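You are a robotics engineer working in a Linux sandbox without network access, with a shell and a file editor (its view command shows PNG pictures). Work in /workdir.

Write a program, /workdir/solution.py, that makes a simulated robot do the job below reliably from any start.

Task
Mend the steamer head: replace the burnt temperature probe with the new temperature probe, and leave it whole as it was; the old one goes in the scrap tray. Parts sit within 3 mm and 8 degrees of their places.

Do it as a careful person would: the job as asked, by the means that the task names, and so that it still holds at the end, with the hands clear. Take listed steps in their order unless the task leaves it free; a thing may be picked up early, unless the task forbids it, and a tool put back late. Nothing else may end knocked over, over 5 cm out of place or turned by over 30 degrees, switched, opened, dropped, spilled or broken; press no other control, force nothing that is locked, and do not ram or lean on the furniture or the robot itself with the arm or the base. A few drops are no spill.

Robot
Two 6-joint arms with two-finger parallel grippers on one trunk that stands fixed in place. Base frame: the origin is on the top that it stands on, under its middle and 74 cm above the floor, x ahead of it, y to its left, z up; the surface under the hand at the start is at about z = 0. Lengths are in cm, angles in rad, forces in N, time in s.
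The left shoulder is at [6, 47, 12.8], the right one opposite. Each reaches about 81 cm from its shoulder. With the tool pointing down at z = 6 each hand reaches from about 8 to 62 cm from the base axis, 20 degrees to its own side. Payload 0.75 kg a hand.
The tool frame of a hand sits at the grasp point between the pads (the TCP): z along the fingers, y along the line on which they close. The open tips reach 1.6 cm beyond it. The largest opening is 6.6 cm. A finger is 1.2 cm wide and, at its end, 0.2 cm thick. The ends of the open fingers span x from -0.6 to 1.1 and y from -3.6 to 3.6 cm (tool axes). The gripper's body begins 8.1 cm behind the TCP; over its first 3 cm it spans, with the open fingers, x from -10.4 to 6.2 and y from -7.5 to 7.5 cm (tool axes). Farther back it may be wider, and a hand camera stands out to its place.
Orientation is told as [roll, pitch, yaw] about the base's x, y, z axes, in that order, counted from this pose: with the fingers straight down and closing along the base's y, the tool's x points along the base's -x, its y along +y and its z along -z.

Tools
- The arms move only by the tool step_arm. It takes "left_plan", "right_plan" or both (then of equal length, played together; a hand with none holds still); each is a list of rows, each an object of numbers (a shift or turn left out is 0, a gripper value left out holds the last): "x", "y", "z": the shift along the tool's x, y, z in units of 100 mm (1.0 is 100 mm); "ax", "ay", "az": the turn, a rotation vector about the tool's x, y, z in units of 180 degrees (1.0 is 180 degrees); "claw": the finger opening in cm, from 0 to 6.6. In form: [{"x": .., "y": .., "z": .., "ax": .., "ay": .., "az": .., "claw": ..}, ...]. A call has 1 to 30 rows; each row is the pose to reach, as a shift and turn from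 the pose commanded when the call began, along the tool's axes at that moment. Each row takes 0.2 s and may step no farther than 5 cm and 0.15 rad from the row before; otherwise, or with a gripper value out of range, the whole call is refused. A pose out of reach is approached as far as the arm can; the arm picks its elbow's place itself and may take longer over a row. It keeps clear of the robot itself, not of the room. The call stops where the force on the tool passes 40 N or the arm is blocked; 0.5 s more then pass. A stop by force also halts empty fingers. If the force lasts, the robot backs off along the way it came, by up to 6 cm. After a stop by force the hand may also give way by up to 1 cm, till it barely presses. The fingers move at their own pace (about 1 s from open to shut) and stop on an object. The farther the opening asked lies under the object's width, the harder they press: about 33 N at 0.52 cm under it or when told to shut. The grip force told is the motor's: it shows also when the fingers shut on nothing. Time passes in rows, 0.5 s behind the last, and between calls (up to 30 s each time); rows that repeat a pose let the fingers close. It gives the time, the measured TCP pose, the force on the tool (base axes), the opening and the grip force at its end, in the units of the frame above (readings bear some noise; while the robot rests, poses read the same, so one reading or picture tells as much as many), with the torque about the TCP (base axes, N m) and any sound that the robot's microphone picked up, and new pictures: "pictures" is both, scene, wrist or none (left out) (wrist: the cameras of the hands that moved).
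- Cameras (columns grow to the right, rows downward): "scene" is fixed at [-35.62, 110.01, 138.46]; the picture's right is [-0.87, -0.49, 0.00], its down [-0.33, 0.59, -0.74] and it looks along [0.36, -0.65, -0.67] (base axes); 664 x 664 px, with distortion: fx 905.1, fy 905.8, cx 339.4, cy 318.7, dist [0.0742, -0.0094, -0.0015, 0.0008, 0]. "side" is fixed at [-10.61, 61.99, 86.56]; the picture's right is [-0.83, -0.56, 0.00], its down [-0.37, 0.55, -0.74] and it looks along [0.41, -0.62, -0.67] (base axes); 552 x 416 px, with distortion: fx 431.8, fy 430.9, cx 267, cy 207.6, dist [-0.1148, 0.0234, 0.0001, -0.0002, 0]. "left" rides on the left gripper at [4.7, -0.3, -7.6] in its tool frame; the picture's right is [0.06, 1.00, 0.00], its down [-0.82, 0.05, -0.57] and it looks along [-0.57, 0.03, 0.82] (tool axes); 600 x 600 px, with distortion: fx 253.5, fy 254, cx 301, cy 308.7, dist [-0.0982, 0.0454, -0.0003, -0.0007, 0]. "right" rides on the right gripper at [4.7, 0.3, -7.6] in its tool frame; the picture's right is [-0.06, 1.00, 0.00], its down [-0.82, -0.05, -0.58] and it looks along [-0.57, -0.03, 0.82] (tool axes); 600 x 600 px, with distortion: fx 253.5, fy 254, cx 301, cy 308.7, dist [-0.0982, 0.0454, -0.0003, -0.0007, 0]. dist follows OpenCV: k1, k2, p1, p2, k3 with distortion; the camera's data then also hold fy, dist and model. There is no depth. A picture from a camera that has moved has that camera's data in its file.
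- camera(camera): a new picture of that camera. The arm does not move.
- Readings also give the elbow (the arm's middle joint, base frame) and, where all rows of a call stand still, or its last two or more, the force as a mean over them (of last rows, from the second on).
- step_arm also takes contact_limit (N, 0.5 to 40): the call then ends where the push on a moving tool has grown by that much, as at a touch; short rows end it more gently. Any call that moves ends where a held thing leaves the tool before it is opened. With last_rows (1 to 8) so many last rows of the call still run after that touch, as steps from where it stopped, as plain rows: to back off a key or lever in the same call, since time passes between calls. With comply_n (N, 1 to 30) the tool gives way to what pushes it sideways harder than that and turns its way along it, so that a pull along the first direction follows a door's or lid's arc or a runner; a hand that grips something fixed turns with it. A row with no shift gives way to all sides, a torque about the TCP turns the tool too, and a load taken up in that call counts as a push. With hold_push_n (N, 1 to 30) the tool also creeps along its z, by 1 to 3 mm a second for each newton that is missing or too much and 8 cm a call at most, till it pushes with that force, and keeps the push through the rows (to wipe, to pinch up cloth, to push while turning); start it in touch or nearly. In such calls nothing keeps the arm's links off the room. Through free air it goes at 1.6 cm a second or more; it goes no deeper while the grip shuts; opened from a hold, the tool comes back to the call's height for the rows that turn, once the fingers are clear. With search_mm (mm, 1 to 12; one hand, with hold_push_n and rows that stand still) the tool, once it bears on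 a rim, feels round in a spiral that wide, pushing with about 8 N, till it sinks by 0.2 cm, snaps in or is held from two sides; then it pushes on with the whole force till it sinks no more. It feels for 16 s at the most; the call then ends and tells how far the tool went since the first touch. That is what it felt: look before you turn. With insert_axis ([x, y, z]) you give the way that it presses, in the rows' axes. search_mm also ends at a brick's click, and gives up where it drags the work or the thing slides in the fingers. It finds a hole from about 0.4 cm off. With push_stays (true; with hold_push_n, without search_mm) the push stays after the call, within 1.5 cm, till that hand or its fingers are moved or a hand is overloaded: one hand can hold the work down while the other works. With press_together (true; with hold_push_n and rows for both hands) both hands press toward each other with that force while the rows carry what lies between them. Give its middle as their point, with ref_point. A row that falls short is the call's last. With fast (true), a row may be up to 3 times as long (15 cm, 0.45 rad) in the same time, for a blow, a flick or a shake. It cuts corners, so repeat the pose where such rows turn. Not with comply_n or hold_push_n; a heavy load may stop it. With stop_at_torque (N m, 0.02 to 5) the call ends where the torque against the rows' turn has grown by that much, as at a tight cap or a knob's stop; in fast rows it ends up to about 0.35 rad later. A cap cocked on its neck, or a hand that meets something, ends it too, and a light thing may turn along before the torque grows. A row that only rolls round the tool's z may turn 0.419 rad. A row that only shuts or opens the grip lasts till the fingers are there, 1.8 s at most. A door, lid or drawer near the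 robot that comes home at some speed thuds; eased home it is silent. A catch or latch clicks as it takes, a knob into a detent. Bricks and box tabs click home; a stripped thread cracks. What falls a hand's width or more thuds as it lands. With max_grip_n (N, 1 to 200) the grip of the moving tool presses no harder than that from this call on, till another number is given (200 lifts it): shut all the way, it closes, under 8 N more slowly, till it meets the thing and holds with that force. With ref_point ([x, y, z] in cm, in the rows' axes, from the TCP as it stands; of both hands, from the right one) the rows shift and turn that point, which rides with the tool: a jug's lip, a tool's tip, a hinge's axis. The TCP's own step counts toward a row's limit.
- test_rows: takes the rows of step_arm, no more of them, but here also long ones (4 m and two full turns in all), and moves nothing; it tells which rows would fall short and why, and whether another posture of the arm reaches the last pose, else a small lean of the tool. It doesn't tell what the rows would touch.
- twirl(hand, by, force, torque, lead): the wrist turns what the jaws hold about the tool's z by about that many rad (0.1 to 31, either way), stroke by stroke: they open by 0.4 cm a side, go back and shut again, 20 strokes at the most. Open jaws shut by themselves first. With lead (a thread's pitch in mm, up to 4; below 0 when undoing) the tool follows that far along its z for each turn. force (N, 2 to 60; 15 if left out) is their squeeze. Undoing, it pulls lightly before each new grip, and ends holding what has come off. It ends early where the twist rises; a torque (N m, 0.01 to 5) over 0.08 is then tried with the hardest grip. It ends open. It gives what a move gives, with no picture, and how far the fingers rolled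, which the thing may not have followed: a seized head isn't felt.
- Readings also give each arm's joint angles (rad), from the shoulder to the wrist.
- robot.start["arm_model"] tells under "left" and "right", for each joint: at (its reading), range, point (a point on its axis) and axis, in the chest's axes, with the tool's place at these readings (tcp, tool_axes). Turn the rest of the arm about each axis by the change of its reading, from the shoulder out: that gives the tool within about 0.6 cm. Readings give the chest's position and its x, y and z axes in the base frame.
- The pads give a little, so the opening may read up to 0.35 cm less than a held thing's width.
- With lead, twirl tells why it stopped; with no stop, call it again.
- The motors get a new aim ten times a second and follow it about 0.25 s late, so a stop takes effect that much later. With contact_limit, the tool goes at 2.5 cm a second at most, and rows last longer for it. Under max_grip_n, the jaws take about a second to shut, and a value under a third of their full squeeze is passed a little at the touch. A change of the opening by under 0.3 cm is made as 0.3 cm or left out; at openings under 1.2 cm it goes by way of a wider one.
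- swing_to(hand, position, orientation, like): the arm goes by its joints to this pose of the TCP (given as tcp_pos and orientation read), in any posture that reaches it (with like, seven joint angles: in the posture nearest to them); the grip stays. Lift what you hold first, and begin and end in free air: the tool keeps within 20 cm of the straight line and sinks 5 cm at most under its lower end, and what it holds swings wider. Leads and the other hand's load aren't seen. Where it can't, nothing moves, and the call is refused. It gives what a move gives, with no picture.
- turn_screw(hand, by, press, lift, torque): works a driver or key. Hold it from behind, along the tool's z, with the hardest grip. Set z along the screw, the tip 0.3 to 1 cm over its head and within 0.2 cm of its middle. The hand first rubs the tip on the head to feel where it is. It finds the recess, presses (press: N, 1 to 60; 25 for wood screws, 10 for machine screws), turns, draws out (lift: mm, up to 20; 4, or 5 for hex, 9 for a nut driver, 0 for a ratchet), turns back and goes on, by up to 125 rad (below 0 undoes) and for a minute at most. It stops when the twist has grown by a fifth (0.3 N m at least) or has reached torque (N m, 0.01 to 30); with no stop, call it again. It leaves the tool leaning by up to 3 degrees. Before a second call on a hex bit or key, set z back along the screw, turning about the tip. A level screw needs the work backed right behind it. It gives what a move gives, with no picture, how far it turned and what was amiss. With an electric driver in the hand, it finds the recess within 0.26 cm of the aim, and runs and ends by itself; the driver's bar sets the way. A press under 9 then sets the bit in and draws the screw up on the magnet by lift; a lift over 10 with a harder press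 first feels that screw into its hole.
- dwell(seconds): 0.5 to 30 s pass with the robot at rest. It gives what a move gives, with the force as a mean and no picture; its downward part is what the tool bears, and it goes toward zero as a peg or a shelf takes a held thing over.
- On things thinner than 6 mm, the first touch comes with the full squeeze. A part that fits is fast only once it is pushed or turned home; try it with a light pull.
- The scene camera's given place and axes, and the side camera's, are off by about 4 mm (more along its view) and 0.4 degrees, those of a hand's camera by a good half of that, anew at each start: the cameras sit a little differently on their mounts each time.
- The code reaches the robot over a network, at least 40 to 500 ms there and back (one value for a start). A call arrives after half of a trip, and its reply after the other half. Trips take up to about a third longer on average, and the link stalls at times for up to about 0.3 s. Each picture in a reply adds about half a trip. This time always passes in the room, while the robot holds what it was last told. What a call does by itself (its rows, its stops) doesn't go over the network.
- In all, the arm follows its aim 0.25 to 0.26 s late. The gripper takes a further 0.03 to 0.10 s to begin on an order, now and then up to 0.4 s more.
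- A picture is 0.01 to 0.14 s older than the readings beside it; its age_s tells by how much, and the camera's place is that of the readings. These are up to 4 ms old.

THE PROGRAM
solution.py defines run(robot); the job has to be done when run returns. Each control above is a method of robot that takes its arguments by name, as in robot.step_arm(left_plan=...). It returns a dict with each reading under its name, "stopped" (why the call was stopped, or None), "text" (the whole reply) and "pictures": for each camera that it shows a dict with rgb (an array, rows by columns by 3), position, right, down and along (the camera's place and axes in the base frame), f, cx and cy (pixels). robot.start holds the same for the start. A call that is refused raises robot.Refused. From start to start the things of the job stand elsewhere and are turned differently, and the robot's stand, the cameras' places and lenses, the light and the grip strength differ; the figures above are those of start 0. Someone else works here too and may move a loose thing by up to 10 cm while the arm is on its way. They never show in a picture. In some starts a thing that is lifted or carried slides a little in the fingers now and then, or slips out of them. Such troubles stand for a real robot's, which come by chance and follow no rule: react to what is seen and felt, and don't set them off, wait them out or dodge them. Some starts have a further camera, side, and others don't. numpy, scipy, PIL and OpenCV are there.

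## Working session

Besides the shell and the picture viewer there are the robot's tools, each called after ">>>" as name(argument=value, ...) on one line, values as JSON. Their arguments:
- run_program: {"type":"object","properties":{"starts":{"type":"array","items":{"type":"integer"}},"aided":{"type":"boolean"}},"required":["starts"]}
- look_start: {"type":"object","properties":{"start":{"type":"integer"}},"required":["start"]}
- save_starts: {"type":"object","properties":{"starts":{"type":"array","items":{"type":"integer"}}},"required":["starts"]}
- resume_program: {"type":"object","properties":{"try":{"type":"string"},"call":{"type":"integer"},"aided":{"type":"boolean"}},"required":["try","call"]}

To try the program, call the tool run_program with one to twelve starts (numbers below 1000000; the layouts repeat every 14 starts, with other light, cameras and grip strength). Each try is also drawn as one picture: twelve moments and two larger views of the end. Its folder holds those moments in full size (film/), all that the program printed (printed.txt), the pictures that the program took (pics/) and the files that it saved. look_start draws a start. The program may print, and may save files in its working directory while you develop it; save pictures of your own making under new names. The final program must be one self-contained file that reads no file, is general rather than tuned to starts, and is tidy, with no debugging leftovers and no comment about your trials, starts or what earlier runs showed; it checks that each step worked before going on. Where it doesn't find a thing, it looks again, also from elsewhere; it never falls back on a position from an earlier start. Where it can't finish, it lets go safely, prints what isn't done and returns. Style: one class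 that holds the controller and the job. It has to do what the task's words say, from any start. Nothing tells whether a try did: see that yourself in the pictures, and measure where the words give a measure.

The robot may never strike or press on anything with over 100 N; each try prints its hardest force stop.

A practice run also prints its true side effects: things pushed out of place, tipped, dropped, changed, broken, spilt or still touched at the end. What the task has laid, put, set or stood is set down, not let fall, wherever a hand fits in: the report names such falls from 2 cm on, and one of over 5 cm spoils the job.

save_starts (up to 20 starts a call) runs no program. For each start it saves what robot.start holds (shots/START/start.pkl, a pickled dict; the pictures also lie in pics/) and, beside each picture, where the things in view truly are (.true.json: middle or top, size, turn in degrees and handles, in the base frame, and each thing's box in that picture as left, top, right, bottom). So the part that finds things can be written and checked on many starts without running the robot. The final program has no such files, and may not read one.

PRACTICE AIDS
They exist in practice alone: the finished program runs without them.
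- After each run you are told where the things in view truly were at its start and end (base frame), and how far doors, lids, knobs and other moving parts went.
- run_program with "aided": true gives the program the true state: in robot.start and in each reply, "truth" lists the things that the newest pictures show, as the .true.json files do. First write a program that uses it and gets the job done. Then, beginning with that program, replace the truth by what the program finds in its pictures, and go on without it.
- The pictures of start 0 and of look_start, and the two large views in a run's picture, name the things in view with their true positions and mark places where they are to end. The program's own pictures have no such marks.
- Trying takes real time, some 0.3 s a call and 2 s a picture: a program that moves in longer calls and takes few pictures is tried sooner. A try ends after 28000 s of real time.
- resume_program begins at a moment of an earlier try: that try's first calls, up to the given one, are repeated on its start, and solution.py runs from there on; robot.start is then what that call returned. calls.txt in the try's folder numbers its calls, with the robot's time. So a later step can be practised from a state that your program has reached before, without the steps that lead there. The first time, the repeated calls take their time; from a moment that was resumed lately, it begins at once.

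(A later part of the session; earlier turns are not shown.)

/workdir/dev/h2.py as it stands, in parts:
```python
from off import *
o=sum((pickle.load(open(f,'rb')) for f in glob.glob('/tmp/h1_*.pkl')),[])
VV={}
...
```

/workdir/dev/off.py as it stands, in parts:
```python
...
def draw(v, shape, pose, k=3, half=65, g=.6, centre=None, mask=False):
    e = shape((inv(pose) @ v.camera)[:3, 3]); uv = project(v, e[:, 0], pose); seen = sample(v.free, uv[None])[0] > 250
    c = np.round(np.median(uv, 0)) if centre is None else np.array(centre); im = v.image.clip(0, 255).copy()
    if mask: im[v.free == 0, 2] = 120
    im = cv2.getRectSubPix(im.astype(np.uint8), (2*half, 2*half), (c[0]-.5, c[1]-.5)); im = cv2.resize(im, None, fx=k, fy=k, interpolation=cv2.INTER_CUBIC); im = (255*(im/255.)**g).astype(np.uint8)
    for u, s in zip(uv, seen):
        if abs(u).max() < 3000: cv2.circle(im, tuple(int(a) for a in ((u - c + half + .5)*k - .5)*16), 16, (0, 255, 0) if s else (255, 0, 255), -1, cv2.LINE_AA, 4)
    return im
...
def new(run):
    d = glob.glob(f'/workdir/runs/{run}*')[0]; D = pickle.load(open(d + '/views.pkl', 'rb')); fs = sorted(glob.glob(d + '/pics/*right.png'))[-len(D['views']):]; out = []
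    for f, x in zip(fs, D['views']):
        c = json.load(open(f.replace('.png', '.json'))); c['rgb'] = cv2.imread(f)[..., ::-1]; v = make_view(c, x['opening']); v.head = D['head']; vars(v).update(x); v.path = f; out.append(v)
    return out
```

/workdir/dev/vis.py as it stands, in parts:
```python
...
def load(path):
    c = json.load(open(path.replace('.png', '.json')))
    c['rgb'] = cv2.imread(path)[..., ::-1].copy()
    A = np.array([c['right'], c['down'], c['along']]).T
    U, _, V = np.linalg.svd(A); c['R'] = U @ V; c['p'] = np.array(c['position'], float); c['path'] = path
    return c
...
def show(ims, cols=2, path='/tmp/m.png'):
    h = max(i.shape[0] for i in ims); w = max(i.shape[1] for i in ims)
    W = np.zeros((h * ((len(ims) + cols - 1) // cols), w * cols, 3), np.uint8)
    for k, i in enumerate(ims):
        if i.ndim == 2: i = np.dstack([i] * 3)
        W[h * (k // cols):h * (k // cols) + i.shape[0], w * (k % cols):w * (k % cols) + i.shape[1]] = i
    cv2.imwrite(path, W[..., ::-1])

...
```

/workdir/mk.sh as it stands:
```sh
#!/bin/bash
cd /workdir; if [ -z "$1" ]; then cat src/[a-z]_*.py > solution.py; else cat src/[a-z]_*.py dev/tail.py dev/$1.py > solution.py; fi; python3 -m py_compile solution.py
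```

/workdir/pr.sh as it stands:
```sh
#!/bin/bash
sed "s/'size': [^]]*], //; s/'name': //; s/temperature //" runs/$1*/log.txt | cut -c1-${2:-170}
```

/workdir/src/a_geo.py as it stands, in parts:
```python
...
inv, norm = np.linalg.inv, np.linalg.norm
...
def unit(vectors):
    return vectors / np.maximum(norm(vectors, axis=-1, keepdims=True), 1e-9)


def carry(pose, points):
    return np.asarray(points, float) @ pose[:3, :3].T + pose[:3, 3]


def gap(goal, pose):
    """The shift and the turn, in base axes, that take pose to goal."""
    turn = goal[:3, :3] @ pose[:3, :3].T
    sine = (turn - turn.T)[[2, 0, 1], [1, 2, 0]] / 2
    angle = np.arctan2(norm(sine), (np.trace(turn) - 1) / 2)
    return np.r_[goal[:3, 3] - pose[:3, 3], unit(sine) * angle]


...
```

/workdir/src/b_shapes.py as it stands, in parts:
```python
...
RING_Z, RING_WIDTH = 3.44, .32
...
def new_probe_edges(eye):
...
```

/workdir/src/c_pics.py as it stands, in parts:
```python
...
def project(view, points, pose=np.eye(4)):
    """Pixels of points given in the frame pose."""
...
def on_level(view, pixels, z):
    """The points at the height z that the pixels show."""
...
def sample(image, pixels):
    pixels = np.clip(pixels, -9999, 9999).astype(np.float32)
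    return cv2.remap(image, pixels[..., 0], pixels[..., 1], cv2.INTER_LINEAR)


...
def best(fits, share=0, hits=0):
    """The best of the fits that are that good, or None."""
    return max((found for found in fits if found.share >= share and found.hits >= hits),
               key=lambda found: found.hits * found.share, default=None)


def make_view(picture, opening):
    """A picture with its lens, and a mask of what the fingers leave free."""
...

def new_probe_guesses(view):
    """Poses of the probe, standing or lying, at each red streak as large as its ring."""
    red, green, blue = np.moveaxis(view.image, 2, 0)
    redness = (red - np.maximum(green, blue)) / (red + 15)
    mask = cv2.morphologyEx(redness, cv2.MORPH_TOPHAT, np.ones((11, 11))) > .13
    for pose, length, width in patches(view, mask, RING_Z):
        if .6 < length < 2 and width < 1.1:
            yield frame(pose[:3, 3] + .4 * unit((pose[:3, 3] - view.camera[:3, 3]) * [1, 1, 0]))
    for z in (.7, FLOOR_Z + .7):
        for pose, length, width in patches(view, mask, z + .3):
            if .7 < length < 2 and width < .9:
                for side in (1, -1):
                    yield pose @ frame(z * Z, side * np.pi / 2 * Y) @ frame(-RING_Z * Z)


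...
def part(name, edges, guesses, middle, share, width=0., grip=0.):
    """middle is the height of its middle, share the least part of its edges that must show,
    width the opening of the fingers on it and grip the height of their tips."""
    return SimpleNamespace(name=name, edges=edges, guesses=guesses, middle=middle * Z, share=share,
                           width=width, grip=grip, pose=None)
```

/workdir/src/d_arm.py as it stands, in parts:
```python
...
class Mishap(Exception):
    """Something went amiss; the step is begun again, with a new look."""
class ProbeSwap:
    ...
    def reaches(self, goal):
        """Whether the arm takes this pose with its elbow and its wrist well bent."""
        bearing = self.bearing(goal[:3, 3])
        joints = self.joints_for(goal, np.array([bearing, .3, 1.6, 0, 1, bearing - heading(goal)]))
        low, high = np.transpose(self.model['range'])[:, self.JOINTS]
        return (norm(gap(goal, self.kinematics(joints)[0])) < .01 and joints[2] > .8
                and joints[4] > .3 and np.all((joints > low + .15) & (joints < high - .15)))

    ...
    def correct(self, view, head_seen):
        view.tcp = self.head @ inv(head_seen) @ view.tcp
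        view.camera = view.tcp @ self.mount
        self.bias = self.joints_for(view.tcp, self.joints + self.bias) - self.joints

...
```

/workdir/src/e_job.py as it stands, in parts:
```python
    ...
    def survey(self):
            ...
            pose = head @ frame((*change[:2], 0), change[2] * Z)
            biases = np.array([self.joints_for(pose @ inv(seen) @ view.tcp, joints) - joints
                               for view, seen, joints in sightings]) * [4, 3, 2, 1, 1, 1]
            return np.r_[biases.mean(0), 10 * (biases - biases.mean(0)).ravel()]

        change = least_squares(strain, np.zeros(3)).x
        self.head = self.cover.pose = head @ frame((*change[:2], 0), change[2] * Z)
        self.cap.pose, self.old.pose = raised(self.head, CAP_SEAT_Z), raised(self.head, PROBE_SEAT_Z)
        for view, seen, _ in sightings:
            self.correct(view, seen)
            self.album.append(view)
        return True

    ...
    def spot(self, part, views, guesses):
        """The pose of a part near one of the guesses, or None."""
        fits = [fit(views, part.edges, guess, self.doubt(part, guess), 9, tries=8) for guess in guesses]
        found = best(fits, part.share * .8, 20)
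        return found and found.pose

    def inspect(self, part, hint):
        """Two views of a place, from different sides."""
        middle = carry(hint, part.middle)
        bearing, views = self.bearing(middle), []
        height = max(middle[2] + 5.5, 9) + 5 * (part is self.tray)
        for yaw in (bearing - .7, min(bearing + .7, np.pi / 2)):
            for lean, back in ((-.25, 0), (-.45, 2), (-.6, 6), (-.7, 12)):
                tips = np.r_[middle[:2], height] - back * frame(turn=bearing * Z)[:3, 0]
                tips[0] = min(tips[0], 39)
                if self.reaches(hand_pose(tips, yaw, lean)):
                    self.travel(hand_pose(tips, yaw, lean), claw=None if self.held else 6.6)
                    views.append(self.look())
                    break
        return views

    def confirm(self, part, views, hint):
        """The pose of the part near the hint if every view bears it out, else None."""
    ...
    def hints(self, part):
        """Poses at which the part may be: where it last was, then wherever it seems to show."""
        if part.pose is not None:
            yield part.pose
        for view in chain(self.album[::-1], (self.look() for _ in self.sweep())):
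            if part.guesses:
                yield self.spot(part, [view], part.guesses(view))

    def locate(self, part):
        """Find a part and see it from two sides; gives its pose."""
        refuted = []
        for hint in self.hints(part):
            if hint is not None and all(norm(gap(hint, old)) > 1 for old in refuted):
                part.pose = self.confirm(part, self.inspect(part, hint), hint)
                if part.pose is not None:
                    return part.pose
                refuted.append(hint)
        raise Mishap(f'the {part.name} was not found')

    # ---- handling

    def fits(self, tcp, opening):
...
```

View /tmp/m.png

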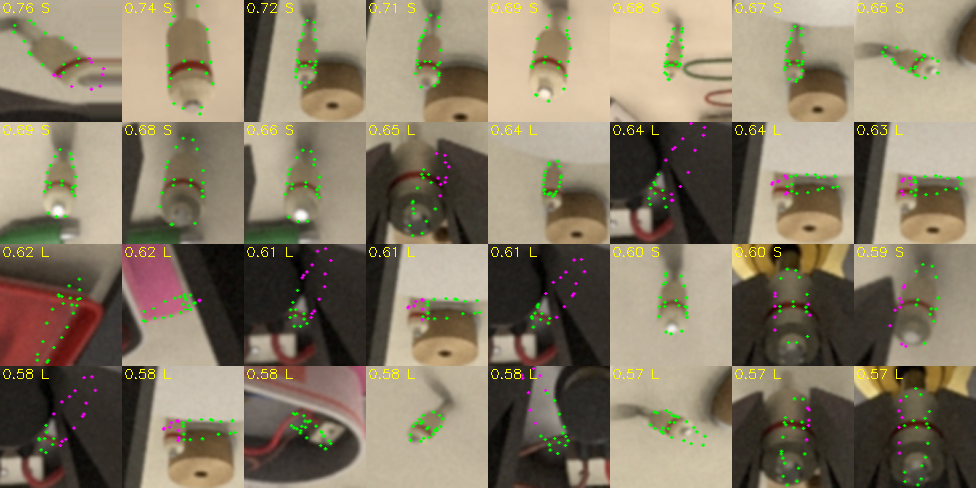

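```bash
cd /workdir/dev && cat > h3.py <<'E'
from off import *
o=sum((pickle.load(open(f,'rb')) for f in glob.glob('/tmp/h1_*.pkl')),[])
VV={}
def V(r,i):
    if r not in VV: VV[r]=new(r)
    return VV[r][i]
def redness(c): return (c[...,0]-c[...,1:].max(-1))/(c[...,0]+15)
def feat(view,pose):
    toward = .59*unit(carry(inv(pose), view.camera[:3,3])*[1,1,0])
    px = project(view, np.outer([RING_Z,1.7,2.1,2.5], Z)+toward, pose)[None]
    c = sample(view.image, px)[0]; r = redness(c)
    return r[0]-r[1:].max(), c[1:,1].min()/c[0,1], sample(view.free,px).min()>250
ims=[]; rows=[]
for x in o:
    if x[4]<.42 or x[5]<20: continue
    v=V(x[0],x[1]); f=feat(v,x[6]); rows.append((x,f))
print('true',[(round(float(f[0]),2),round(float(f[1]),2)) for x,f in rows if x[3] and not x[2]])
ok=[(x,f) for x,f in rows if not x[3] and f[0]>.05 and f[1]>1.05 and f[2]]
print(len(rows),len(ok))
for x,f in sorted(ok,key=lambda r:-r[0][4])[:40]:
    v=V(x[0],x[1]); im=draw(v,lambda e:new_probe_edges(e)[::4],x[6],k=1.6,half=38,g=.8); cv2.putText(im,'%.2f%s %.2f %.1f'%(x[4],'L' if x[2] else 'S',f[0],f[1]),(2,12),0,.4,(255,255,0)); ims.append(cv2.resize(im,(122,122)))
show(ims,8)
E
python3 h3.py
```

```text
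true [(0.23, 1.71), (0.25, 1.88), (0.24, 1.85), (0.39, 2.88), (0.36, 2.65), (0.46, 4.13), (0.14, 1.16), (0.24, 1.68), (0.2, 1.63), (0.21, 1.61), (0.36, 2.59), (0.21, 1.75), (0.24, 1.48), (0.22, 1.79), (0.21, 1.97), (0.28, 2.32), (0.33, 2.43), (0.26, 2.13), (0.27, 2.07), (0.31, 2.42), (0.29, 2.36), (0.32, 2.41), (0.2, 1.53), (0.16, 1.18), (0.26, 1.73), (0.26, 1.86)]
420 162
```

View /tmp/m.png

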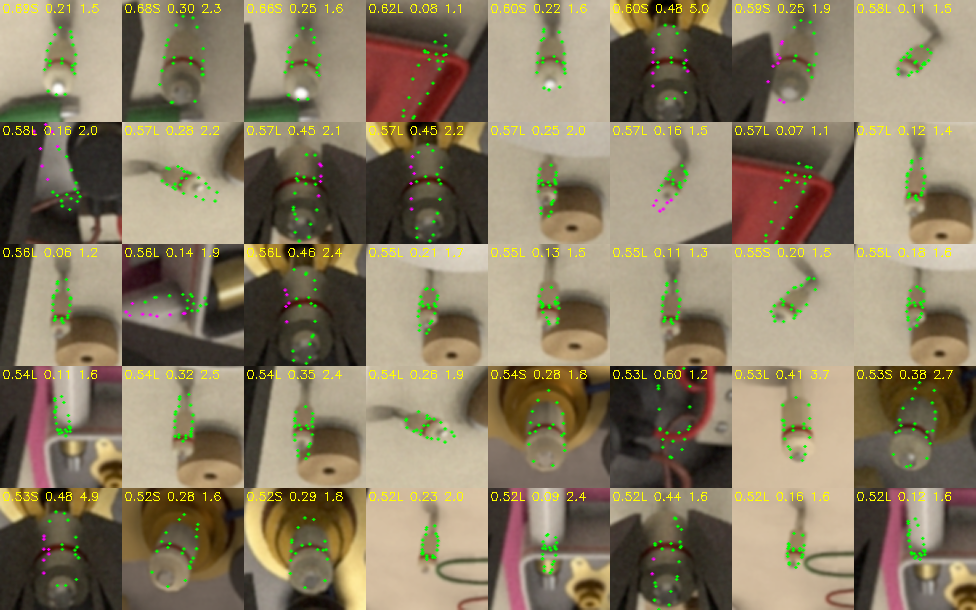

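```bash
cd /workdir && python3 - <<'E'
import re
p='src/c_pics.py'; s=open(p).read()
s=s.replace('''def new_probe_guesses(view):
    """Poses of the probe, standing or lying, at each red streak as large as its ring."""
    red, green, blue = np.moveaxis(view.image, 2, 0)
    redness = (red - np.maximum(green, blue)) / (red + 15)
    mask = cv2.morphologyEx(redness, cv2.MORPH_TOPHAT, np.ones((11, 11))) > .13
''','''def redness(colours):
    return (colours[..., 0] - colours[..., 1:].max(-1)) / (colours[..., 0] + 15)


def looks_new(view, pose):
    """Whether a probe at that pose has a pale body and a red ring."""
    facing = .59 * unit(carry(inv(pose), view.camera[:3, 3]) * [1, 1, 0])
    pixels = project(view, np.outer([RING_Z, 1.7, 2.1, 2.5], Z) + facing, pose)
    colours = sample(view.image, pixels[None])[0]
    red = redness(colours)
    return red[1:].max() < min(red[0] - .13, .25) and colours[1:, 1].min() > 1.15 * colours[0, 1]


def new_probe_guesses(view):
    """Poses of the probe, standing or lying, at each red streak as large as its ring."""
    mask = cv2.morphologyEx(redness(view.image), cv2.MORPH_TOPHAT, np.ones((11, 11))) > .13
''')
s=s.replace("width=width, grip=grip, pose=None)","width=width, grip=grip, pose=None, tried=[])")
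open(p,'w').write(s)
p='src/d_arm.py'; s=open(p).read()
s=s.replace('''        """Whether the arm takes this pose with its elbow and its wrist well bent."""''','''        """Whether the arm takes this pose with its elbow and its wrist well bent, and with
        the elbow not far behind the shoulder."""''')
s=s.replace("and joints[2] > .8\n                and joints[4] > .3 and","and joints[1] > -.62\n                and joints[2] > .8 and joints[4] > .3\n                and")
open(p,'w').write(s)
p='src/e_job.py'; s=open(p).read()
s=s.replace('''        for view, seen, _ in sightings:
            self.correct(view, seen)
            self.album.append(view)
        return True''','''        for view, seen, _ in sightings:
            self.correct(view, seen)
            self.album.append(view)
        return True''')
s=s.replace('''        found = best(fits, part.share * .8, 20)
        return found and found.pose
''','''        if part is self.new:
            fits = [found for found in fits if any(looks_new(view, found.pose) for view in views)]
        found = best(fits, part.share * .8, 20)
        return found and found.pose
''')
s=s.replace("for lean, back in ((-.25, 0), (-.45, 2), (-.6, 6), (-.7, 12)):","for lean, back in ((-.25, 0), (0, 0), (0, -4), (0, -8), (-.45, 2), (-.6, 6), (-.7, 12)):")
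s=s.replace('''        refuted = []
        for hint in self.hints(part):
            if hint is not None and all(norm(gap(hint, old)) > 1 for old in refuted):
                part.pose = self.confirm(part, self.inspect(part, hint), hint)
                if part.pose is not None:
                    return part.pose
                refuted.append(hint)
        raise Mishap(f'the {part.name} was not found')''','''        for hint in self.hints(part):
            if hint is not None and all(norm(gap(hint, old)) > 1 for old in part.tried):
                part.tried.append(hint)
                part.pose = self.confirm(part, self.inspect(part, hint), hint)
                if part.pose is not None:
                    break
        part.tried = []
        if part.pose is None:
            raise Mishap(f'the {part.name} was not found')
        return part.pose''')
open(p,'w').write(s)
E
python3 - <<'E'
import json,glob
for i in range(14):
    t={}
    for f in glob.glob(f'/workdir/shots/{i}/pics/*scene*.true.json')+glob.glob(f'/workdir/shots/{i}/*scene*.true.json'):
        d=json.load(open(f)); d=d if isinstance(d,list) else d.get('things',d)
        for x in d: t[x['name']]=x
    print(i,[(k[:9],v.get('centre'),v.get('yaw')) for k,v in t.items() if k.startswith(('new','scrap','steamer head l'))])
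E
./mk.sh y2
```

```text
0 [('new tempe', [46.0, -1.9, 2.4], 42.0), ('steamer h', [54.9, -32.0, 13.3], -96.0), ('scrap tra', [21.7, -42.0, 1.1], -96.0)]
1 [('new tempe', [34.8, -3.2, 2.4], -6.0), ('scrap tra', [28.1, -43.3, 1.1], -86.0), ('steamer h', [59.1, -17.9, 13.3], -101.0)]
2 [('new tempe', [21.2, -1.0, 2.4], -82.0), ('scrap tra', [24.7, -41.6, 1.1], -83.0), ('steamer h', [54.1, -29.1, 13.3], -102.0)]
3 [('new tempe', [25.8, 10.0, 2.4], -74.0), ('scrap tra', [23.5, -42.1, 1.1], -102.0), ('steamer h', [58.0, -32.4, 13.3], -88.0)]
4 [('new tempe', [41.2, 6.6, 2.4], -79.0), ('scrap tra', [26.5, -44.4, 1.1], -53.0), ('steamer h', [56.7, -18.2, 13.3], -91.0)]
5 [('new tempe', [18.4, 5.9, 2.4], 158.0), ('scrap tra', [25.8, -42.5, 1.1], -66.0), ('steamer h', [56.7, -18.4, 13.3], -96.0)]
6 [('new tempe', [42.5, -4.6, 2.4], 109.0), ('scrap tra', [25.5, -41.6, 1.1], -113.0), ('steamer h', [56.3, -25.3, 13.3], -91.0)]
7 [('new tempe', [32.3, 5.7, 2.4], -87.0), ('scrap tra', [26.6, -45.1, 1.1], -85.0)]
8 [('new tempe', [26.1, 7.0, 2.4], 12.0), ('scrap tra', [24.8, -42.8, 1.1], -104.0), ('steamer h', [55.1, -26.0, 13.3], -87.0)]
9 [('new tempe', [35.3, -2.1, 2.4], 122.0), ('scrap tra', [23.7, -44.5, 1.1], -113.0), ('steamer h', [56.4, -22.7, 13.3], -104.0)]
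10 [('new tempe', [37.4, 0.1, 2.4], 154.0), ('scrap tra', [23.3, -44.0, 1.1], -100.0), ('steamer h', [56.7, -14.5, 13.3], -82.0)]
11 [('new tempe', [27.1, -2.0, 2.4], -112.0), ('scrap tra', [25.2, -42.8, 1.1], -78.0)]
12 [('new tempe', [26.8, 8.5, 2.4], -172.0), ('scrap tra', [32.9, -46.4, 1.1], -50.0), ('steamer h', [59.1, -9.3, 13.3], -85.0)]
13 [('new tempe', [35.2, 2.3, 2.4], 27.0), ('scrap tra', [22.3, -42.5, 1.1], -70.0), ('steamer h', [56.4, -14.8, 13.3], -92.0)]
```

```bash
cd /workdir && python3 - <<'E'
p='src/e_job.py'; s=open(p).read()
s=s.replace('''                part.pose = self.confirm(part, self.inspect(part, hint), hint)
                if part.pose is not None:
                    break
        part.tried = []
        if part.pose is None:
            raise Mishap(f'the {part.name} was not found')
        return part.pose''','''                pose = self.confirm(part, self.inspect(part, hint), hint)
                if pose is not None:
                    part.pose, part.tried = pose, []
                    return pose
        part.tried = []
        raise Mishap(f'the {part.name} was not found')''')
open(p,'w').write(s)
E
./mk.sh y2; cat > sum.sh <<'E'
#!/bin/bash
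# sum.sh 013 : one line per try + troubles
for d in /workdir/runs/$1*; do echo "== $(basename $d) $(tail -1 $d/printed.txt | cut -c1-80) $(tail -1 $d/log.txt | cut -c1-20)"; grep -E "MISHAP|NO |stopped|thud|Error|left the|knock|crack" $d/log.txt | sed "s/temperature //; s/the commanded.*measured//" | cut -c1-${2:-150} | head -${3:-8}; done
E
chmod +x sum.sh
```

```text
(no output)
```

>>> run_program(starts=[0,2,3,5,6,7], aided=true)

```text
start 0: the program ran to its end; ended at 530 s after 275 calls; force stops 0; side effects: none; picture: runs/013_start0/film.png
truly, at the start (base frame, cm): new temperature probe middle [46.0, -1.9, 2.4], turned 42.0 degrees; head cover middle [31.6, -20.7, 6.7], turned -90.0 degrees; head scrap top [21.7, -42.0, 0.4], turned -96.0 degrees; machine base middle [35.1, 45.0, 2.3], turned -90.0 degrees; steamer head leaflet middle [54.9, -32.0, 13.3], turned -96.0 degrees; scrap tray middle [21.7, -42.0, 1.1], turned -96.0 degrees; wiring chart middle [63.5, 45.0, 13.3], turned -90.0 degrees; red lead middle [36.9, 24.5, 0.3]; red plug middle [28.0, 26.6, 0.7], turned 90.0 degrees; red plug middle [28.0, 22.4, 0.7], turned 90.0 degrees; green plug middle [28.0, 18.1, 0.7], turned 90.0 degrees; green lead middle [36.9, 16.0, 0.3]; green plug middle [28.0, 13.9, 0.7], turned 90.0 degrees
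truly, at the end (base frame, cm): new temperature probe middle [31.6, -21.0, 3.8], turned 77.0 degrees; head cover middle [31.6, -20.7, 6.7], turned -90.0 degrees; burnt temperature probe middle [21.8, -41.8, 2.8], turned -89.0 degrees; head scrap top [21.8, -42.0, 0.4], turned -97.0 degrees; machine base middle [35.1, 45.0, 2.3], turned -90.0 degrees; steamer head leaflet middle [54.9, -32.0, 13.3], turned -96.0 degrees; scrap tray middle [21.8, -42.0, 1.1], turned -97.0 degrees; probe holder middle [38.4, 1.8, 1.2], turned -105.0 degrees; wiring chart middle [63.5, 45.0, 13.3], turned -90.0 degrees; red lead middle [36.9, 24.5, 0.3]; red plug middle [28.0, 26.6, 0.7], turned 90.0 degrees; red plug middle [28.0, 22.4, 0.7], turned 90.0 degrees; green plug middle [28.0, 13.9, 0.7], turned 90.0 degrees; green plug middle [28.0, 18.1, 0.7], turned 90.0 degrees; green lead middle [36.9, 16.0, 0.3]
On the way to take off the cover: a part slipped out of the fingers.
On the way to put in the new probe: the hand met something on its way.
The head is mended.

start 2: the program ran to its end; ended at 588 s after 375 calls; force stops 0; side effects: none; picture: runs/013_start2/film.png
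truly, at the start (base frame, cm): new temperature probe middle [21.2, -1.0, 2.4], turned -82.0 degrees; head cover middle [31.6, -20.7, 6.7], turned -90.0 degrees; head scrap top [24.7, -41.6, 0.4], turned -83.0 degrees; machine base middle [35.1, 45.0, 2.3], turned -90.0 degrees; wiring chart middle [63.5, 45.0, 13.3], turned -90.0 degrees; red lead middle [36.9, 24.6, 0.3]; red plug middle [28.0, 26.6, 0.7], turned 90.0 degrees; scrap tray middle [24.7, -41.6, 1.1], turned -83.0 degrees; red plug middle [28.0, 22.4, 0.7], turned 90.0 degrees; steamer head leaflet middle [54.1, -29.1, 13.3], turned -102.0 degrees; green plug middle [28.0, 18.1, 0.7], turned 90.0 degrees; green lead middle [36.9, 16.0, 0.3]; green plug middle [28.0, 13.9, 0.7], turned 90.0 degrees
truly, at the end (base frame, cm): new temperature probe middle [31.6, -21.0, 3.8], turned -83.0 degrees; head cover middle [31.6, -20.7, 6.7], turned -90.0 degrees; burnt temperature probe middle [24.6, -41.5, 2.8], turned -90.0 degrees; head scrap top [24.7, -41.6, 0.4], turned -83.0 degrees; machine base middle [35.1, 45.0, 2.3], turned -90.0 degrees; steamer head leaflet middle [54.1, -29.1, 13.3], turned -102.0 degrees; wiring chart middle [63.5, 45.0, 13.3], turned -90.0 degrees; scrap tray middle [24.7, -41.6, 1.1], turned -83.0 degrees; probe holder middle [38.2, 2.8, 1.2], turned -55.0 degrees; red lead middle [36.9, 24.6, 0.3]; red plug middle [28.0, 26.6, 0.7], turned 90.0 degrees; red plug middle [28.0, 22.4, 0.7], turned 90.0 degrees; green plug middle [28.0, 18.1, 0.7], turned 90.0 degrees; green lead middle [36.9, 16.0, 0.3]; green plug middle [28.0, 13.9, 0.7], turned 90.0 degrees
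Not done: press on the cover

start 3: the program ran to its end; ended at 667 s after 385 calls; force stops 0; side effects: none; picture: runs/013_start3/film.png
truly, at the start (base frame, cm): new temperature probe middle [25.8, 10.0, 2.4], turned -74.0 degrees; head cover middle [31.6, -20.7, 6.7], turned -90.0 degrees; head scrap top [23.5, -42.1, 0.4], turned -102.0 degrees; machine base middle [35.1, 45.0, 2.3], turned -90.0 degrees; scrap tray middle [23.5, -42.1, 1.1], turned -102.0 degrees; wiring chart middle [63.5, 45.0, 13.3], turned -90.0 degrees; steamer head leaflet middle [58.0, -32.4, 13.3], turned -88.0 degrees; red lead middle [36.9, 24.5, 0.3]; red plug middle [28.0, 26.6, 0.7], turned 90.0 degrees; red plug middle [28.0, 22.4, 0.7], turned 90.0 degrees; green plug middle [28.0, 18.1, 0.7], turned 90.0 degrees; green lead middle [36.9, 16.0, 0.3]; green plug middle [28.0, 13.9, 0.7], turned 90.0 degrees
truly, at the end (base frame, cm): new temperature probe middle [31.6, -21.0, 3.8], turned -79.0 degrees; head cover middle [31.6, -20.7, 6.7], turned -90.0 degrees; burnt temperature probe middle [23.5, -42.1, 2.8], turned -90.0 degrees; head scrap top [23.6, -42.1, 0.4], turned -102.0 degrees; machine base middle [35.1, 45.0, 2.3], turned -90.0 degrees; probe holder middle [36.0, -0.5, 1.2], turned -124.0 degrees; scrap tray middle [23.6, -42.1, 1.1], turned -102.0 degrees; wiring chart middle [63.5, 45.0, 13.3], turned -90.0 degrees; steamer head leaflet middle [58.0, -32.4, 13.3], turned -88.0 degrees; red lead middle [36.9, 24.5, 0.3]; red plug middle [28.0, 26.6, 0.7], turned 90.0 degrees; green plug middle [28.0, 13.9, 0.7], turned 90.0 degrees; red plug middle [28.0, 22.4, 0.7], turned 90.0 degrees; green lead middle [36.9, 16.0, 0.3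]; green plug middle [28.0, 18.1, 0.7], turned 90.0 degrees
Not done: press on the cover

start 5: the program ran to its end; ended at 705 s after 386 calls; force stops 0; side effects: none; picture: runs/013_start5/film.png
truly, at the start (base frame, cm): new temperature probe middle [18.4, 5.9, 2.4], turned 158.0 degrees; head cover middle [31.6, -20.7, 6.7], turned -90.0 degrees; head scrap top [25.8, -42.5, 0.4], turned -66.0 degrees; machine base middle [35.1, 45.0, 2.3], turned -90.0 degrees; wiring chart middle [63.5, 45.0, 13.3], turned -90.0 degrees; red lead middle [36.9, 24.6, 0.3]; red plug middle [28.0, 26.6, 0.7], turned 90.0 degrees; red plug middle [28.0, 22.4, 0.7], turned 90.0 degrees; scrap tray middle [25.8, -42.5, 1.1], turned -66.0 degrees; green plug middle [28.0, 18.1, 0.7], turned 90.0 degrees; green lead middle [36.9, 16.0, 0.3]; green plug middle [28.0, 13.9, 0.7], turned 90.0 degrees; steamer head leaflet middle [56.7, -18.4, 13.3], turned -96.0 degrees
truly, at the end (base frame, cm): new temperature probe middle [31.6, -21.0, 3.8], turned 158.0 degrees; head cover middle [31.6, -20.7, 6.7], turned -90.0 degrees; burnt temperature probe middle [26.1, -42.2, 2.8], turned -90.0 degrees; head scrap top [25.9, -42.5, 0.4], turned -66.0 degrees; machine base middle [35.1, 45.0, 2.3], turned -90.0 degrees; probe holder middle [32.1, -0.6, 1.2], turned -80.0 degrees; steamer head leaflet middle [56.7, -18.4, 13.3], turned -96.0 degrees; wiring chart middle [63.5, 45.0, 13.3], turned -90.0 degrees; scrap tray middle [25.9, -42.5, 1.1], turned -66.0 degrees; red lead middle [36.9, 24.6, 0.3]; red plug middle [28.0, 26.6, 0.7], turned 90.0 degrees; red plug middle [28.0, 22.4, 0.7], turned 90.0 degrees; green plug middle [28.0, 18.1, 0.7],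 turned 90.0 degrees; green plug middle [28.0, 13.9, 0.7], turned 90.0 degrees; green lead middle [36.9, 16.0, 0.3]
Not done: press on the cover

start 6: the program ran to its end; ended at 710 s after 430 calls; force stops 0; side effects: none; picture: runs/013_start6/film.png
truly, at the start (base frame, cm): new temperature probe middle [42.5, -4.6, 2.4], turned 109.0 degrees; head cover middle [31.6, -20.7, 6.7], turned -90.0 degrees; head scrap top [25.5, -41.6, 0.4], turned -113.0 degrees; machine base middle [35.1, 45.0, 2.3], turned -90.0 degrees; scrap tray middle [25.5, -41.6, 1.1], turned -113.0 degrees; wiring chart middle [63.5, 45.0, 13.3], turned -90.0 degrees; steamer head leaflet middle [56.3, -25.3, 13.3], turned -91.0 degrees; red lead middle [36.9, 24.5, 0.3]; red plug middle [28.0, 26.6, 0.7], turned 90.0 degrees; red plug middle [28.0, 22.4, 0.7], turned 90.0 degrees; green plug middle [28.0, 18.1, 0.7], turned 90.0 degrees; green lead middle [36.9, 16.0, 0.3]; green plug middle [28.0, 13.9, 0.7], turned 90.0 degrees
truly, at the end (base frame, cm): new temperature probe middle [31.6, -21.0, 3.8], turned 107.0 degrees; head cover middle [31.6, -20.7, 6.7], turned -90.0 degrees; burnt temperature probe middle [25.7, -41.3, 2.8], turned -89.0 degrees; head scrap top [25.5, -41.5, 0.4], turned -113.0 degrees; steamer head leaflet middle [56.3, -25.3, 13.3], turned -91.0 degrees; machine base middle [35.1, 45.0, 2.3], turned -90.0 degrees; scrap tray middle [25.5, -41.5, 1.1], turned -113.0 degrees; probe holder middle [29.7, 3.6, 1.2], turned -55.0 degrees; wiring chart middle [63.5, 45.0, 13.3], turned -90.0 degrees; red lead middle [36.9, 24.5, 0.3]; red plug middle [28.0, 26.6, 0.7], turned 90.0 degrees; green plug middle [28.0, 13.9, 0.7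], turned 90.0 degrees; red plug middle [28.0, 22.4, 0.7], turned 90.0 degrees; green lead middle [36.9, 16.0, 0.3]; green plug middle [28.0, 18.1, 0.7], turned 90.0 degrees
Not done: press on the cover

start 7: the program ran to its end; ended at 779 s after 397 calls; force stops 0; side effects: none; picture: runs/013_start7/film.png
truly, at the start (base frame, cm): new temperature probe middle [32.3, 5.7, 2.4], turned -87.0 degrees; head cover middle [31.6, -20.7, 6.7], turned -90.0 degrees; head scrap top [26.6, -45.1, 0.4], turned -85.0 degrees; machine base middle [35.1, 45.0, 2.3], turned -90.0 degrees; scrap tray middle [26.6, -45.1, 1.1], turned -85.0 degrees; wiring chart middle [63.5, 45.0, 13.3], turned -90.0 degrees; red lead middle [36.9, 24.5, 0.3]; red plug middle [28.0, 26.6, 0.7], turned 90.0 degrees; red plug middle [28.0, 22.4, 0.7], turned 90.0 degrees; green plug middle [28.0, 18.1, 0.7], turned 90.0 degrees; green lead middle [36.9, 16.0, 0.3]; green plug middle [28.0, 13.9, 0.7], turned 90.0 degrees
truly, at the end (base frame, cm): new temperature probe middle [31.6, -21.0, 3.8], turned -72.0 degrees; head cover middle [31.6, -20.7, 6.7], turned -90.0 degrees; burnt temperature probe middle [26.8, -45.0, 2.8], turned -90.0 degrees; head scrap top [26.7, -45.1, 0.4], turned -85.0 degrees; machine base middle [35.1, 45.0, 2.3], turned -90.0 degrees; probe holder middle [22.4, -3.2, 1.2], turned -71.0 degrees; wiring chart middle [63.5, 45.0, 13.3], turned -90.0 degrees; steamer head leaflet middle [58.6, -9.2, 13.3], turned -79.0 degrees; scrap tray middle [26.7, -45.1, 1.1], turned -85.0 degrees; red lead middle [36.9, 24.5, 0.3]; red plug middle [28.0, 26.6, 0.7], turned 90.0 degrees; red plug middle [28.0, 22.4, 0.7], turned 90.0 degrees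; green plug middle [28.0, 13.9, 0.7], turned 90.0 degrees; green lead middle [36.9, 16.0, 0.3]; green plug middle [28.0, 18.1, 0.7], turned 90.0 degrees
Not done: press on the cover
```

```bash
cd /workdir && ./sum.sh 013 150 4; ./pr.sh 013_start2 170 | grep -v "fix jump" | sed -n '/press on the cover/,$p' | head -24
```

```text
== 013_start0 The head is mended. 275 end t 530.3 head
 26 !! t 45.3 None stopped in row 5 (right hand): the held thing left the tool; the commanded pose is now the at [ 15.38 -21.8    5.28]
 26 MISHAP a part slipped out of the fingers
 33 confirm head cover NO [0.15, 0.24] [ 15.28 -20.97   4.12] tilt 0 yaw -90 | true@33 [15.1, -20.8, 2.2] 0 -89.0
125 confirm new probe NO [0.36, 0.24] [ 25.58 -35.85   1.1 ] tilt 79 yaw -5 | true@125 [46.0, -1.9, 2.4] 0 42.0
== 013_start2 Not done: press on the cover 375 end t 587.9 head
107 confirm new probe NO [0.1, 0.03] [ 39.12 -41.56   2.92] tilt 82 yaw -13 | true@107 [21.2, -1.0, 2.4] 0 -82.0
113 confirm new probe NO [0.42, 0.34] [ 20.33 -46.2    0.97] tilt 88 yaw -84 | true@113 [21.2, -1.0, 2.4] 0 -82.0
== 013_start3 Not done: press on the cover 385 end t 667.1 head
101 confirm new probe NO [0.19, 0.21] [ 20.27 -36.63   2.45] tilt 83 yaw -131 | true@101 [25.8, 10.0, 2.4] 0 -74.0
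107 confirm new probe NO [0.25, 0.28] [ 28.9  -36.97   2.16] tilt 92 yaw -40 | true@107 [25.8, 10.0, 2.4] 0 -74.0
113 confirm new probe NO [0.22, 0.18] [ 37.67 -36.99   2.31] tilt 90 yaw -153 | true@113 [25.8, 10.0, 2.4] 0 -74.0
119 confirm new probe NO [0.3, 0.33] [ 34.2  -15.71   1.81] tilt 91 yaw -155 | true@119 [25.8, 10.0, 2.4] 0 -74.0
== 013_start5 Not done: press on the cover 386 end t 704.8 head
102 confirm new probe NO [0.28, 0.23] [ 32.7  -44.39   2.13] tilt 99 yaw -75 | true@102 [18.4, 5.9, 2.4] 0 158.0
108 confirm new probe NO [0.12, 0.21] [ 34.78 -14.27   0.54] tilt 97 yaw -154 | true@108 [18.4, 5.9, 2.4] 0 158.0
114 confirm new probe NO [0.27, 0.32] [ 28.71 -36.     2.11] tilt 90 yaw -51 | true@114 [18.4, 5.9, 2.4] 0 158.0
== 013_start6 Not done: press on the cover 430 end t 709.5 head
106 confirm new probe NO [0.17, 0.26] [ 23.31 -34.32   0.99] tilt 92 yaw -127 | true@106 [42.5, -4.6, 2.4] 0 109.0
110 confirm new probe NO [0.18, 0.32] [ 22.99 -35.57   2.54] tilt 86 yaw -123 | true@110 [42.5, -4.6, 2.4] 0 109.0
116 confirm new probe NO [0.27, 0.33] [ 32.43 -37.39   0.94] tilt 91 yaw -56 | true@116 [42.5, -4.6, 2.4] 0 109.0
122 confirm new probe NO [0.16, 0.21] [ 34.9  -14.37   0.47] tilt 92 yaw -156 | true@122 [42.5, -4.6, 2.4] 0 109.0
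== 013_start7 Not done: press on the cover 397 end t 778.8 head
105 confirm new probe NO [0.07, 0.09] [ 38.73 -37.12   0.86] tilt 85 yaw -127 | true@105 [32.3, 5.7, 2.4] 0 -87.0
111 confirm new probe NO [0.28, 0.34] [ 21.34 -43.57   0.46] tilt 92 yaw -86 | true@111 [32.3, 5.7, 2.4] 0 -87.0
117 confirm new probe NO [0.13, 0.33] [ 36.72 -37.65   0.55] tilt 87 yaw -134 | true@117 [32.3, 5.7, 2.4] 0 -87.0
193 ==== press on the cover t 332.1
199 confirm head cover ok [0.64, 0.76] [ 15.07 -20.07   2.04] tilt 2 yaw -90 | true@199 [15.2, -20.4, 2.2] 0 -90.0
206 taken head cover 1.52 slant 0.03 yaw 1.57 [ 15.04 -20.01   1.94] tilt 2 yaw -90 | true@206 [15.2, -20.4, 2.2] 0 -90.0
211 hold 0.91 158 change [ 0.4  -0.01 -0.16] [ 0.2 -1.6  0.1] [ 31.58 -21.35   8.44] tilt 2 yaw -90 | true@211 [31.6, -21.4, 8.5] 2 -90.0
217 lowered to -0.02
221 !! t 372.4 snap None at [ 32.03 -21.04   7.77]
222 pressed True [-0.07  0.09 -0.14] [[0, 0, 17], [1, 0, 19]]
229 confirm head cover ok [0.67, 0.76] [ 31.64 -20.1    6.44] tilt 1 yaw -90 | true@229 [31.6, -20.7, 6.7] 0 -90.0
234 taken head cover 1.52 slant 0.03 yaw 1.57 [ 31.57 -20.04   6.38] tilt 2 yaw -90 | true@234 [31.6, -20.7, 6.7] 0 -90.0
235 !! t 395.4 pop None at [ 31.92 -21.06   8.24]
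239 hold 0.90 156 change [ 0.4   0.02 -0.19] [ 0.  -1.5  0. ] [ 31.58 -21.18   8.45] tilt 2 yaw -90 | true@239 [31.6, -21.3, 8.5] 2 -90.0
245 lowered to -0.06
249 !! t 412.0 snap None at [ 32.   -21.01   7.64]
250 pressed True [-0.05  0.1  -0.17] [[0, 1, 17], [0, 2, 20]]
257 confirm head cover ok [0.67, 0.76] [ 31.64 -20.08   6.45] tilt 1 yaw -90 | true@257 [31.6, -20.7, 6.7] 0 -90.0
263 taken head cover 1.52 slant 0.03 yaw 1.57 [ 31.57 -20.02   6.39] tilt 2 yaw -90 | true@263 [31.6, -20.7, 6.7] 0 -90.0
264 !! t 436.6 pop None at [ 31.96 -21.06   8.28]
268 hold 0.90 157 change [ 0.42  0.01 -0.17] [ 0.1 -1.5 -0. ] [ 31.6  -21.35   8.46] tilt 2 yaw -90 | true@268 [31.6, -21.4, 8.6] 2 -90.0
275 lowered to -0.04
279 !! t 454.1 snap None at [ 32.02 -21.08   7.67]
280 pressed True [-0.05  0.07 -0.15] [[1, 1, 17], [-1, 1, 22]]
287 confirm head cover ok [0.67, 0.75] [ 31.63 -20.09   6.46] tilt 1 yaw -90 | true@287 [31.6, -20.7, 6.7] 0 -90.0
292 taken head cover 1.52 slant 0.03 yaw 1.56 [ 31.57 -20.03   6.4 ] tilt 2 yaw -90 | true@292 [31.6, -20.7, 6.7] 0 -90.0
293 !! t 477.4 pop None at [ 32.05 -21.07   8.33]
```

```bash
cd /workdir && ./pr.sh 013_start0 190 | grep -v "fix jump" | sed -n '/put in the new probe/,$p' | head -32; for i in 3 5 6 7; do ./pr.sh 013_start$i 170 | grep -E "confirm head cover|hold" | head -5; done
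```

```text
119 ==== put in the new probe t 225.9
125 confirm new probe NO [0.36, 0.24] [ 25.58 -35.85   1.1 ] tilt 79 yaw -5 | true@125 [46.0, -1.9, 2.4] 0 42.0
131 confirm new probe NO [0.27, 0.22] [ 37.67 -29.89   2.25] tilt 78 yaw -177 | true@131 [46.0, -1.9, 2.4] 0 42.0
133 !! t 265.9 None stopped in row 14 (right hand): the arm was blocked (upper arm on something outside); the  at [ 21.99 -35.14  11.4 ]
133 MISHAP the hand met something on its way
141 confirm new probe NO [0.3, 0.35] [ 32.92 -31.67   2.28] tilt 86 yaw -94 | true@141 [46.0, -1.9, 2.4] 0 42.0
147 confirm new probe NO [0.18, 0.36] [ 27.52 -37.     1.27] tilt 82 yaw -65 | true@147 [46.0, -1.9, 2.4] 0 42.0
151 confirm new probe NO [0.31, 0.32] [ 25.93 -36.02   1.79] tilt 80 yaw -20 | true@151 [46.0, -1.9, 2.4] 0 42.0
157 confirm new probe ok [0.62, 0.64] [45.54 -1.47  1.8 ] tilt 1 yaw -89 | true@157 [46.0, -1.9, 2.4] 0 42.0
169 taken new probe 1.04 slant 0.31 yaw 1.31 [45.44 -1.4   1.8 ] tilt 1 yaw -104 | true@169 [46.0, -1.9, 2.4] 0 42.0
176 hold 0.61 30 change [ 0.04  0.01 -0.03] [-0.1  0.7  0.1] [ 31.61 -21.13   6.96] tilt 1 yaw -90 | true@176 [31.6, -21.4, 7.0] 0 57.0
188 lowered to -0.09
195 confirm new probe ok [0.69, 0.69] [ 31.66 -20.96   3.9 ] tilt 0 yaw -90 | true@195 [31.7, -21.0, 3.8] 0 56.0
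195 ==== press on the contact cap t 394.6
201 confirm contact cap ok [0.68, 0.63] [ 31.75 -17.45   3.79] tilt 24 yaw -92 | true@201 [31.8, -17.4, 3.8] 25 -90.0
208 taken contact cap 2.02 slant 0.42 yaw 1.53 [ 31.73 -17.46   3.79] tilt 24 yaw -91 | true@208 [31.7, -17.4, 3.8] 25 -90.0
214 hold 0.52 34 change [-0.1   0.02  0.03] [ 0.5 -4.3 -0.7] [ 31.54 -20.97   8.88] tilt 4 yaw -89 | true@214 [31.5, -21.0, 8.9] 1 -89.0
227 !! t 446.9 snap None at [ 31.53 -21.27   5.01]
227 lowered to -0.16
228 pressed True [-0.01 -0.02 -0.16] []
235 confirm contact cap ok [0.76, 0.69] [ 31.61 -20.77   4.51] tilt 0 yaw -90 | true@235 [31.6, -20.8, 4.6] 0 -90.0
235 ==== press on the cover t 463.4
241 confirm head cover ok [0.85, 0.91] [ 14.95 -20.89   2.29] tilt 0 yaw -89 | true@241 [15.1, -20.8, 2.2] 0 -89.0
247 taken head cover 1.51 slant 0.01 yaw 1.58 [ 14.92 -20.87   2.19] tilt 0 yaw -88 | true@247 [15.1, -20.8, 2.2] 0 -89.0
252 hold 0.89 178 change [-0.    0.06  0.04] [-0.2 -0.1  0.1] [ 31.59 -20.64   8.1 ] tilt 0 yaw -90 | true@252 [31.7, -20.7, 8.2] 0 -90.0
260 lowered to -0.02
264 !! t 509.9 snap None at [ 31.51 -21.48   7.95]
265 pressed True [-0.06  0.05 -0.12] [[-2, -2, 16], [-2, -2, 17]]
272 confirm head cover ok [0.85, 0.89] [ 31.61 -20.66   6.7 ] tilt 0 yaw -90 | true@272 [31.6, -20.7, 6.7] 0 -90.0
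275 end t 530.3 head [ 32.3 -21.1   0. ] -0.8 cpu 41
 35 confirm head cover ok [0.63, 0.75] [ 15.1  -20.09   2.18] tilt 2 yaw -90 | true@35 [15.2, -20.4, 2.2] 0 -90.0
155 hold 0.66 36 change [ 0.17 -0.13 -0.  ] [ 0.6  0.9 -0.2] [ 31.54 -20.97   6.69] tilt 1 yaw -90 | true@155 [31.6, -21.2, 6.8] 1 -79.0
188 hold 0.77 52 change [0.06 0.   0.  ] [-0.6 -1.1  0.4] [ 31.53 -20.81   9.2 ] tilt 2 yaw -91 | true@188 [31.5, -20.8, 9.3] 1 -90.0
218 confirm head cover ok [0.85, 0.91] [ 15.07 -20.63   2.29] tilt 0 yaw -90 | true@218 [15.2, -20.4, 2.2] 0 -90.0
228 hold 0.89 182 change [-0.   -0.05  0.04] [ 0.  -0.   0.2] [ 31.68 -20.64   8.14] tilt 0 yaw -90 | true@228 [31.7, -20.7, 8.2] 0 -91.0
 36 confirm head cover ok [0.64, 0.74] [ 15.09 -20.09   2.12] tilt 2 yaw -90 | true@36 [15.2, -20.4, 2.2] 0 -90.0
140 hold 0.73 33 change [ 0.03 -0.05  0.05] [ 0.3  1.6 -0.1] [ 31.54 -20.75   6.78] tilt 1 yaw -90 | true@140 [31.5, -21.1, 7.0] 0 158.0
178 hold 0.64 42 change [-0.07 -0.1  -0.05] [ 0.8 -3.7  0.9] [ 31.66 -21.05   9.12] tilt 3 yaw -91 | true@178 [31.7, -21.0, 9.1] 0 -90.0
205 confirm head cover ok [0.85, 0.94] [ 15.08 -20.58   2.27] tilt 0 yaw -90 | true@205 [15.2, -20.4, 2.2] 0 -90.0
215 hold 0.93 156 change [ 0.02 -0.02  0.05] [-0.1 -0.1  0.1] [ 31.62 -20.68   8.12] tilt 0 yaw -90 | true@215 [31.7, -20.7, 8.2] 0 -90.0
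 35 confirm head cover ok [0.85, 0.9] [ 15.17 -20.56   2.24] tilt 0 yaw -90 | true@35 [15.2, -20.2, 2.2] 0 -90.0
146 hold 0.66 33 change [ 0.04  0.   -0.06] [-0.2  1.1  0.2] [ 31.51 -20.84   6.88] tilt 1 yaw -90 | true@146 [31.5, -21.1, 7.0] 1 107.0
182 hold 0.65 46 change [-0.02  0.01  0.02] [ 0.8 -2.  -0.9] [ 31.53 -21.02   9.15] tilt 1 yaw -89 | true@182 [31.5, -21.0, 9.2] 1 -89.0
213 confirm head cover ok [0.85, 0.91] [ 15.13 -20.5    2.22] tilt 0 yaw -90 | true@213 [15.2, -20.2, 2.2] 0 -90.0
223 hold 0.87 182 change [ 0.03 -0.08  0.01] [-0.2 -0.   0.1] [ 31.76 -20.69   8.21] tilt 0 yaw -90 | true@223 [31.8, -20.8, 8.3] 0 -90.0
 35 confirm head cover ok [0.64, 0.75] [ 15.22 -20.15   2.19] tilt 2 yaw -91 | true@35 [15.2, -20.7, 2.2] 0 -90.0
140 hold 0.69 32 change [ 0.01 -0.05  0.11] [ 0.5  1.6 -0.3] [ 31.7  -20.81   6.74] tilt 2 yaw -90 | true@140 [31.7, -21.1, 6.9] 1 -71.0
175 hold 0.68 45 change [-0.03 -0.02  0.07] [ 0.3 -1.8 -0.2] [ 31.57 -20.8    9.06] tilt 2 yaw -90 | true@175 [31.5, -20.8, 9.1] 2 -90.0
209 confirm head cover ok [0.85, 0.94] [ 15.13 -20.66   2.31] tilt 0 yaw -90 | true@209 [15.2, -20.7, 2.2] 0 -90.0
220 hold 0.92 182 change [-0.11 -0.08  0.45] [ 0.1 -0.8  0.3] [ 31.62 -20.63   7.76] tilt 1 yaw -90 | true@220 [31.7, -20.7, 7.9] 1 -91.0
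```

```bash
cd /workdir/dev && cat > w1.py <<'E'
from off import *
s=pickle.load(open('/workdir/shots/0/start.pkl','rb'))
v=make_view(s['pictures']['scene'],0)
print(on_level(v,[(400,222),(440,243),(560,345),(405,640),(200,262),(100,345),(458,450)],0))
print(on_level(v,[(600,482),(660,512),(560,462)],-74))
im=np.asarray(s['pictures']['scene']['rgb'])[130:400,330:664]; show([cv2.resize((255*(im/255.)**.7).astype(np.uint8),None,fx=2.5,fy=2.5)],1)
E
python3 w1.py
```

```text
[[ 43.   -62.82   0.  ]
 [ 30.34 -59.76   0.  ]
 [ -7.83 -39.05   0.  ]
 [ -8.53  39.62   0.  ]
 [ 78.26 -24.33   0.  ]
 [ 80.27  10.13   0.  ]
 [ -0.27  -0.94   0.  ]]
[[-21.73 -69.46 -74.  ]
 [-39.24 -67.52 -74.  ]
 [ -9.37 -70.83 -74.  ]]
```

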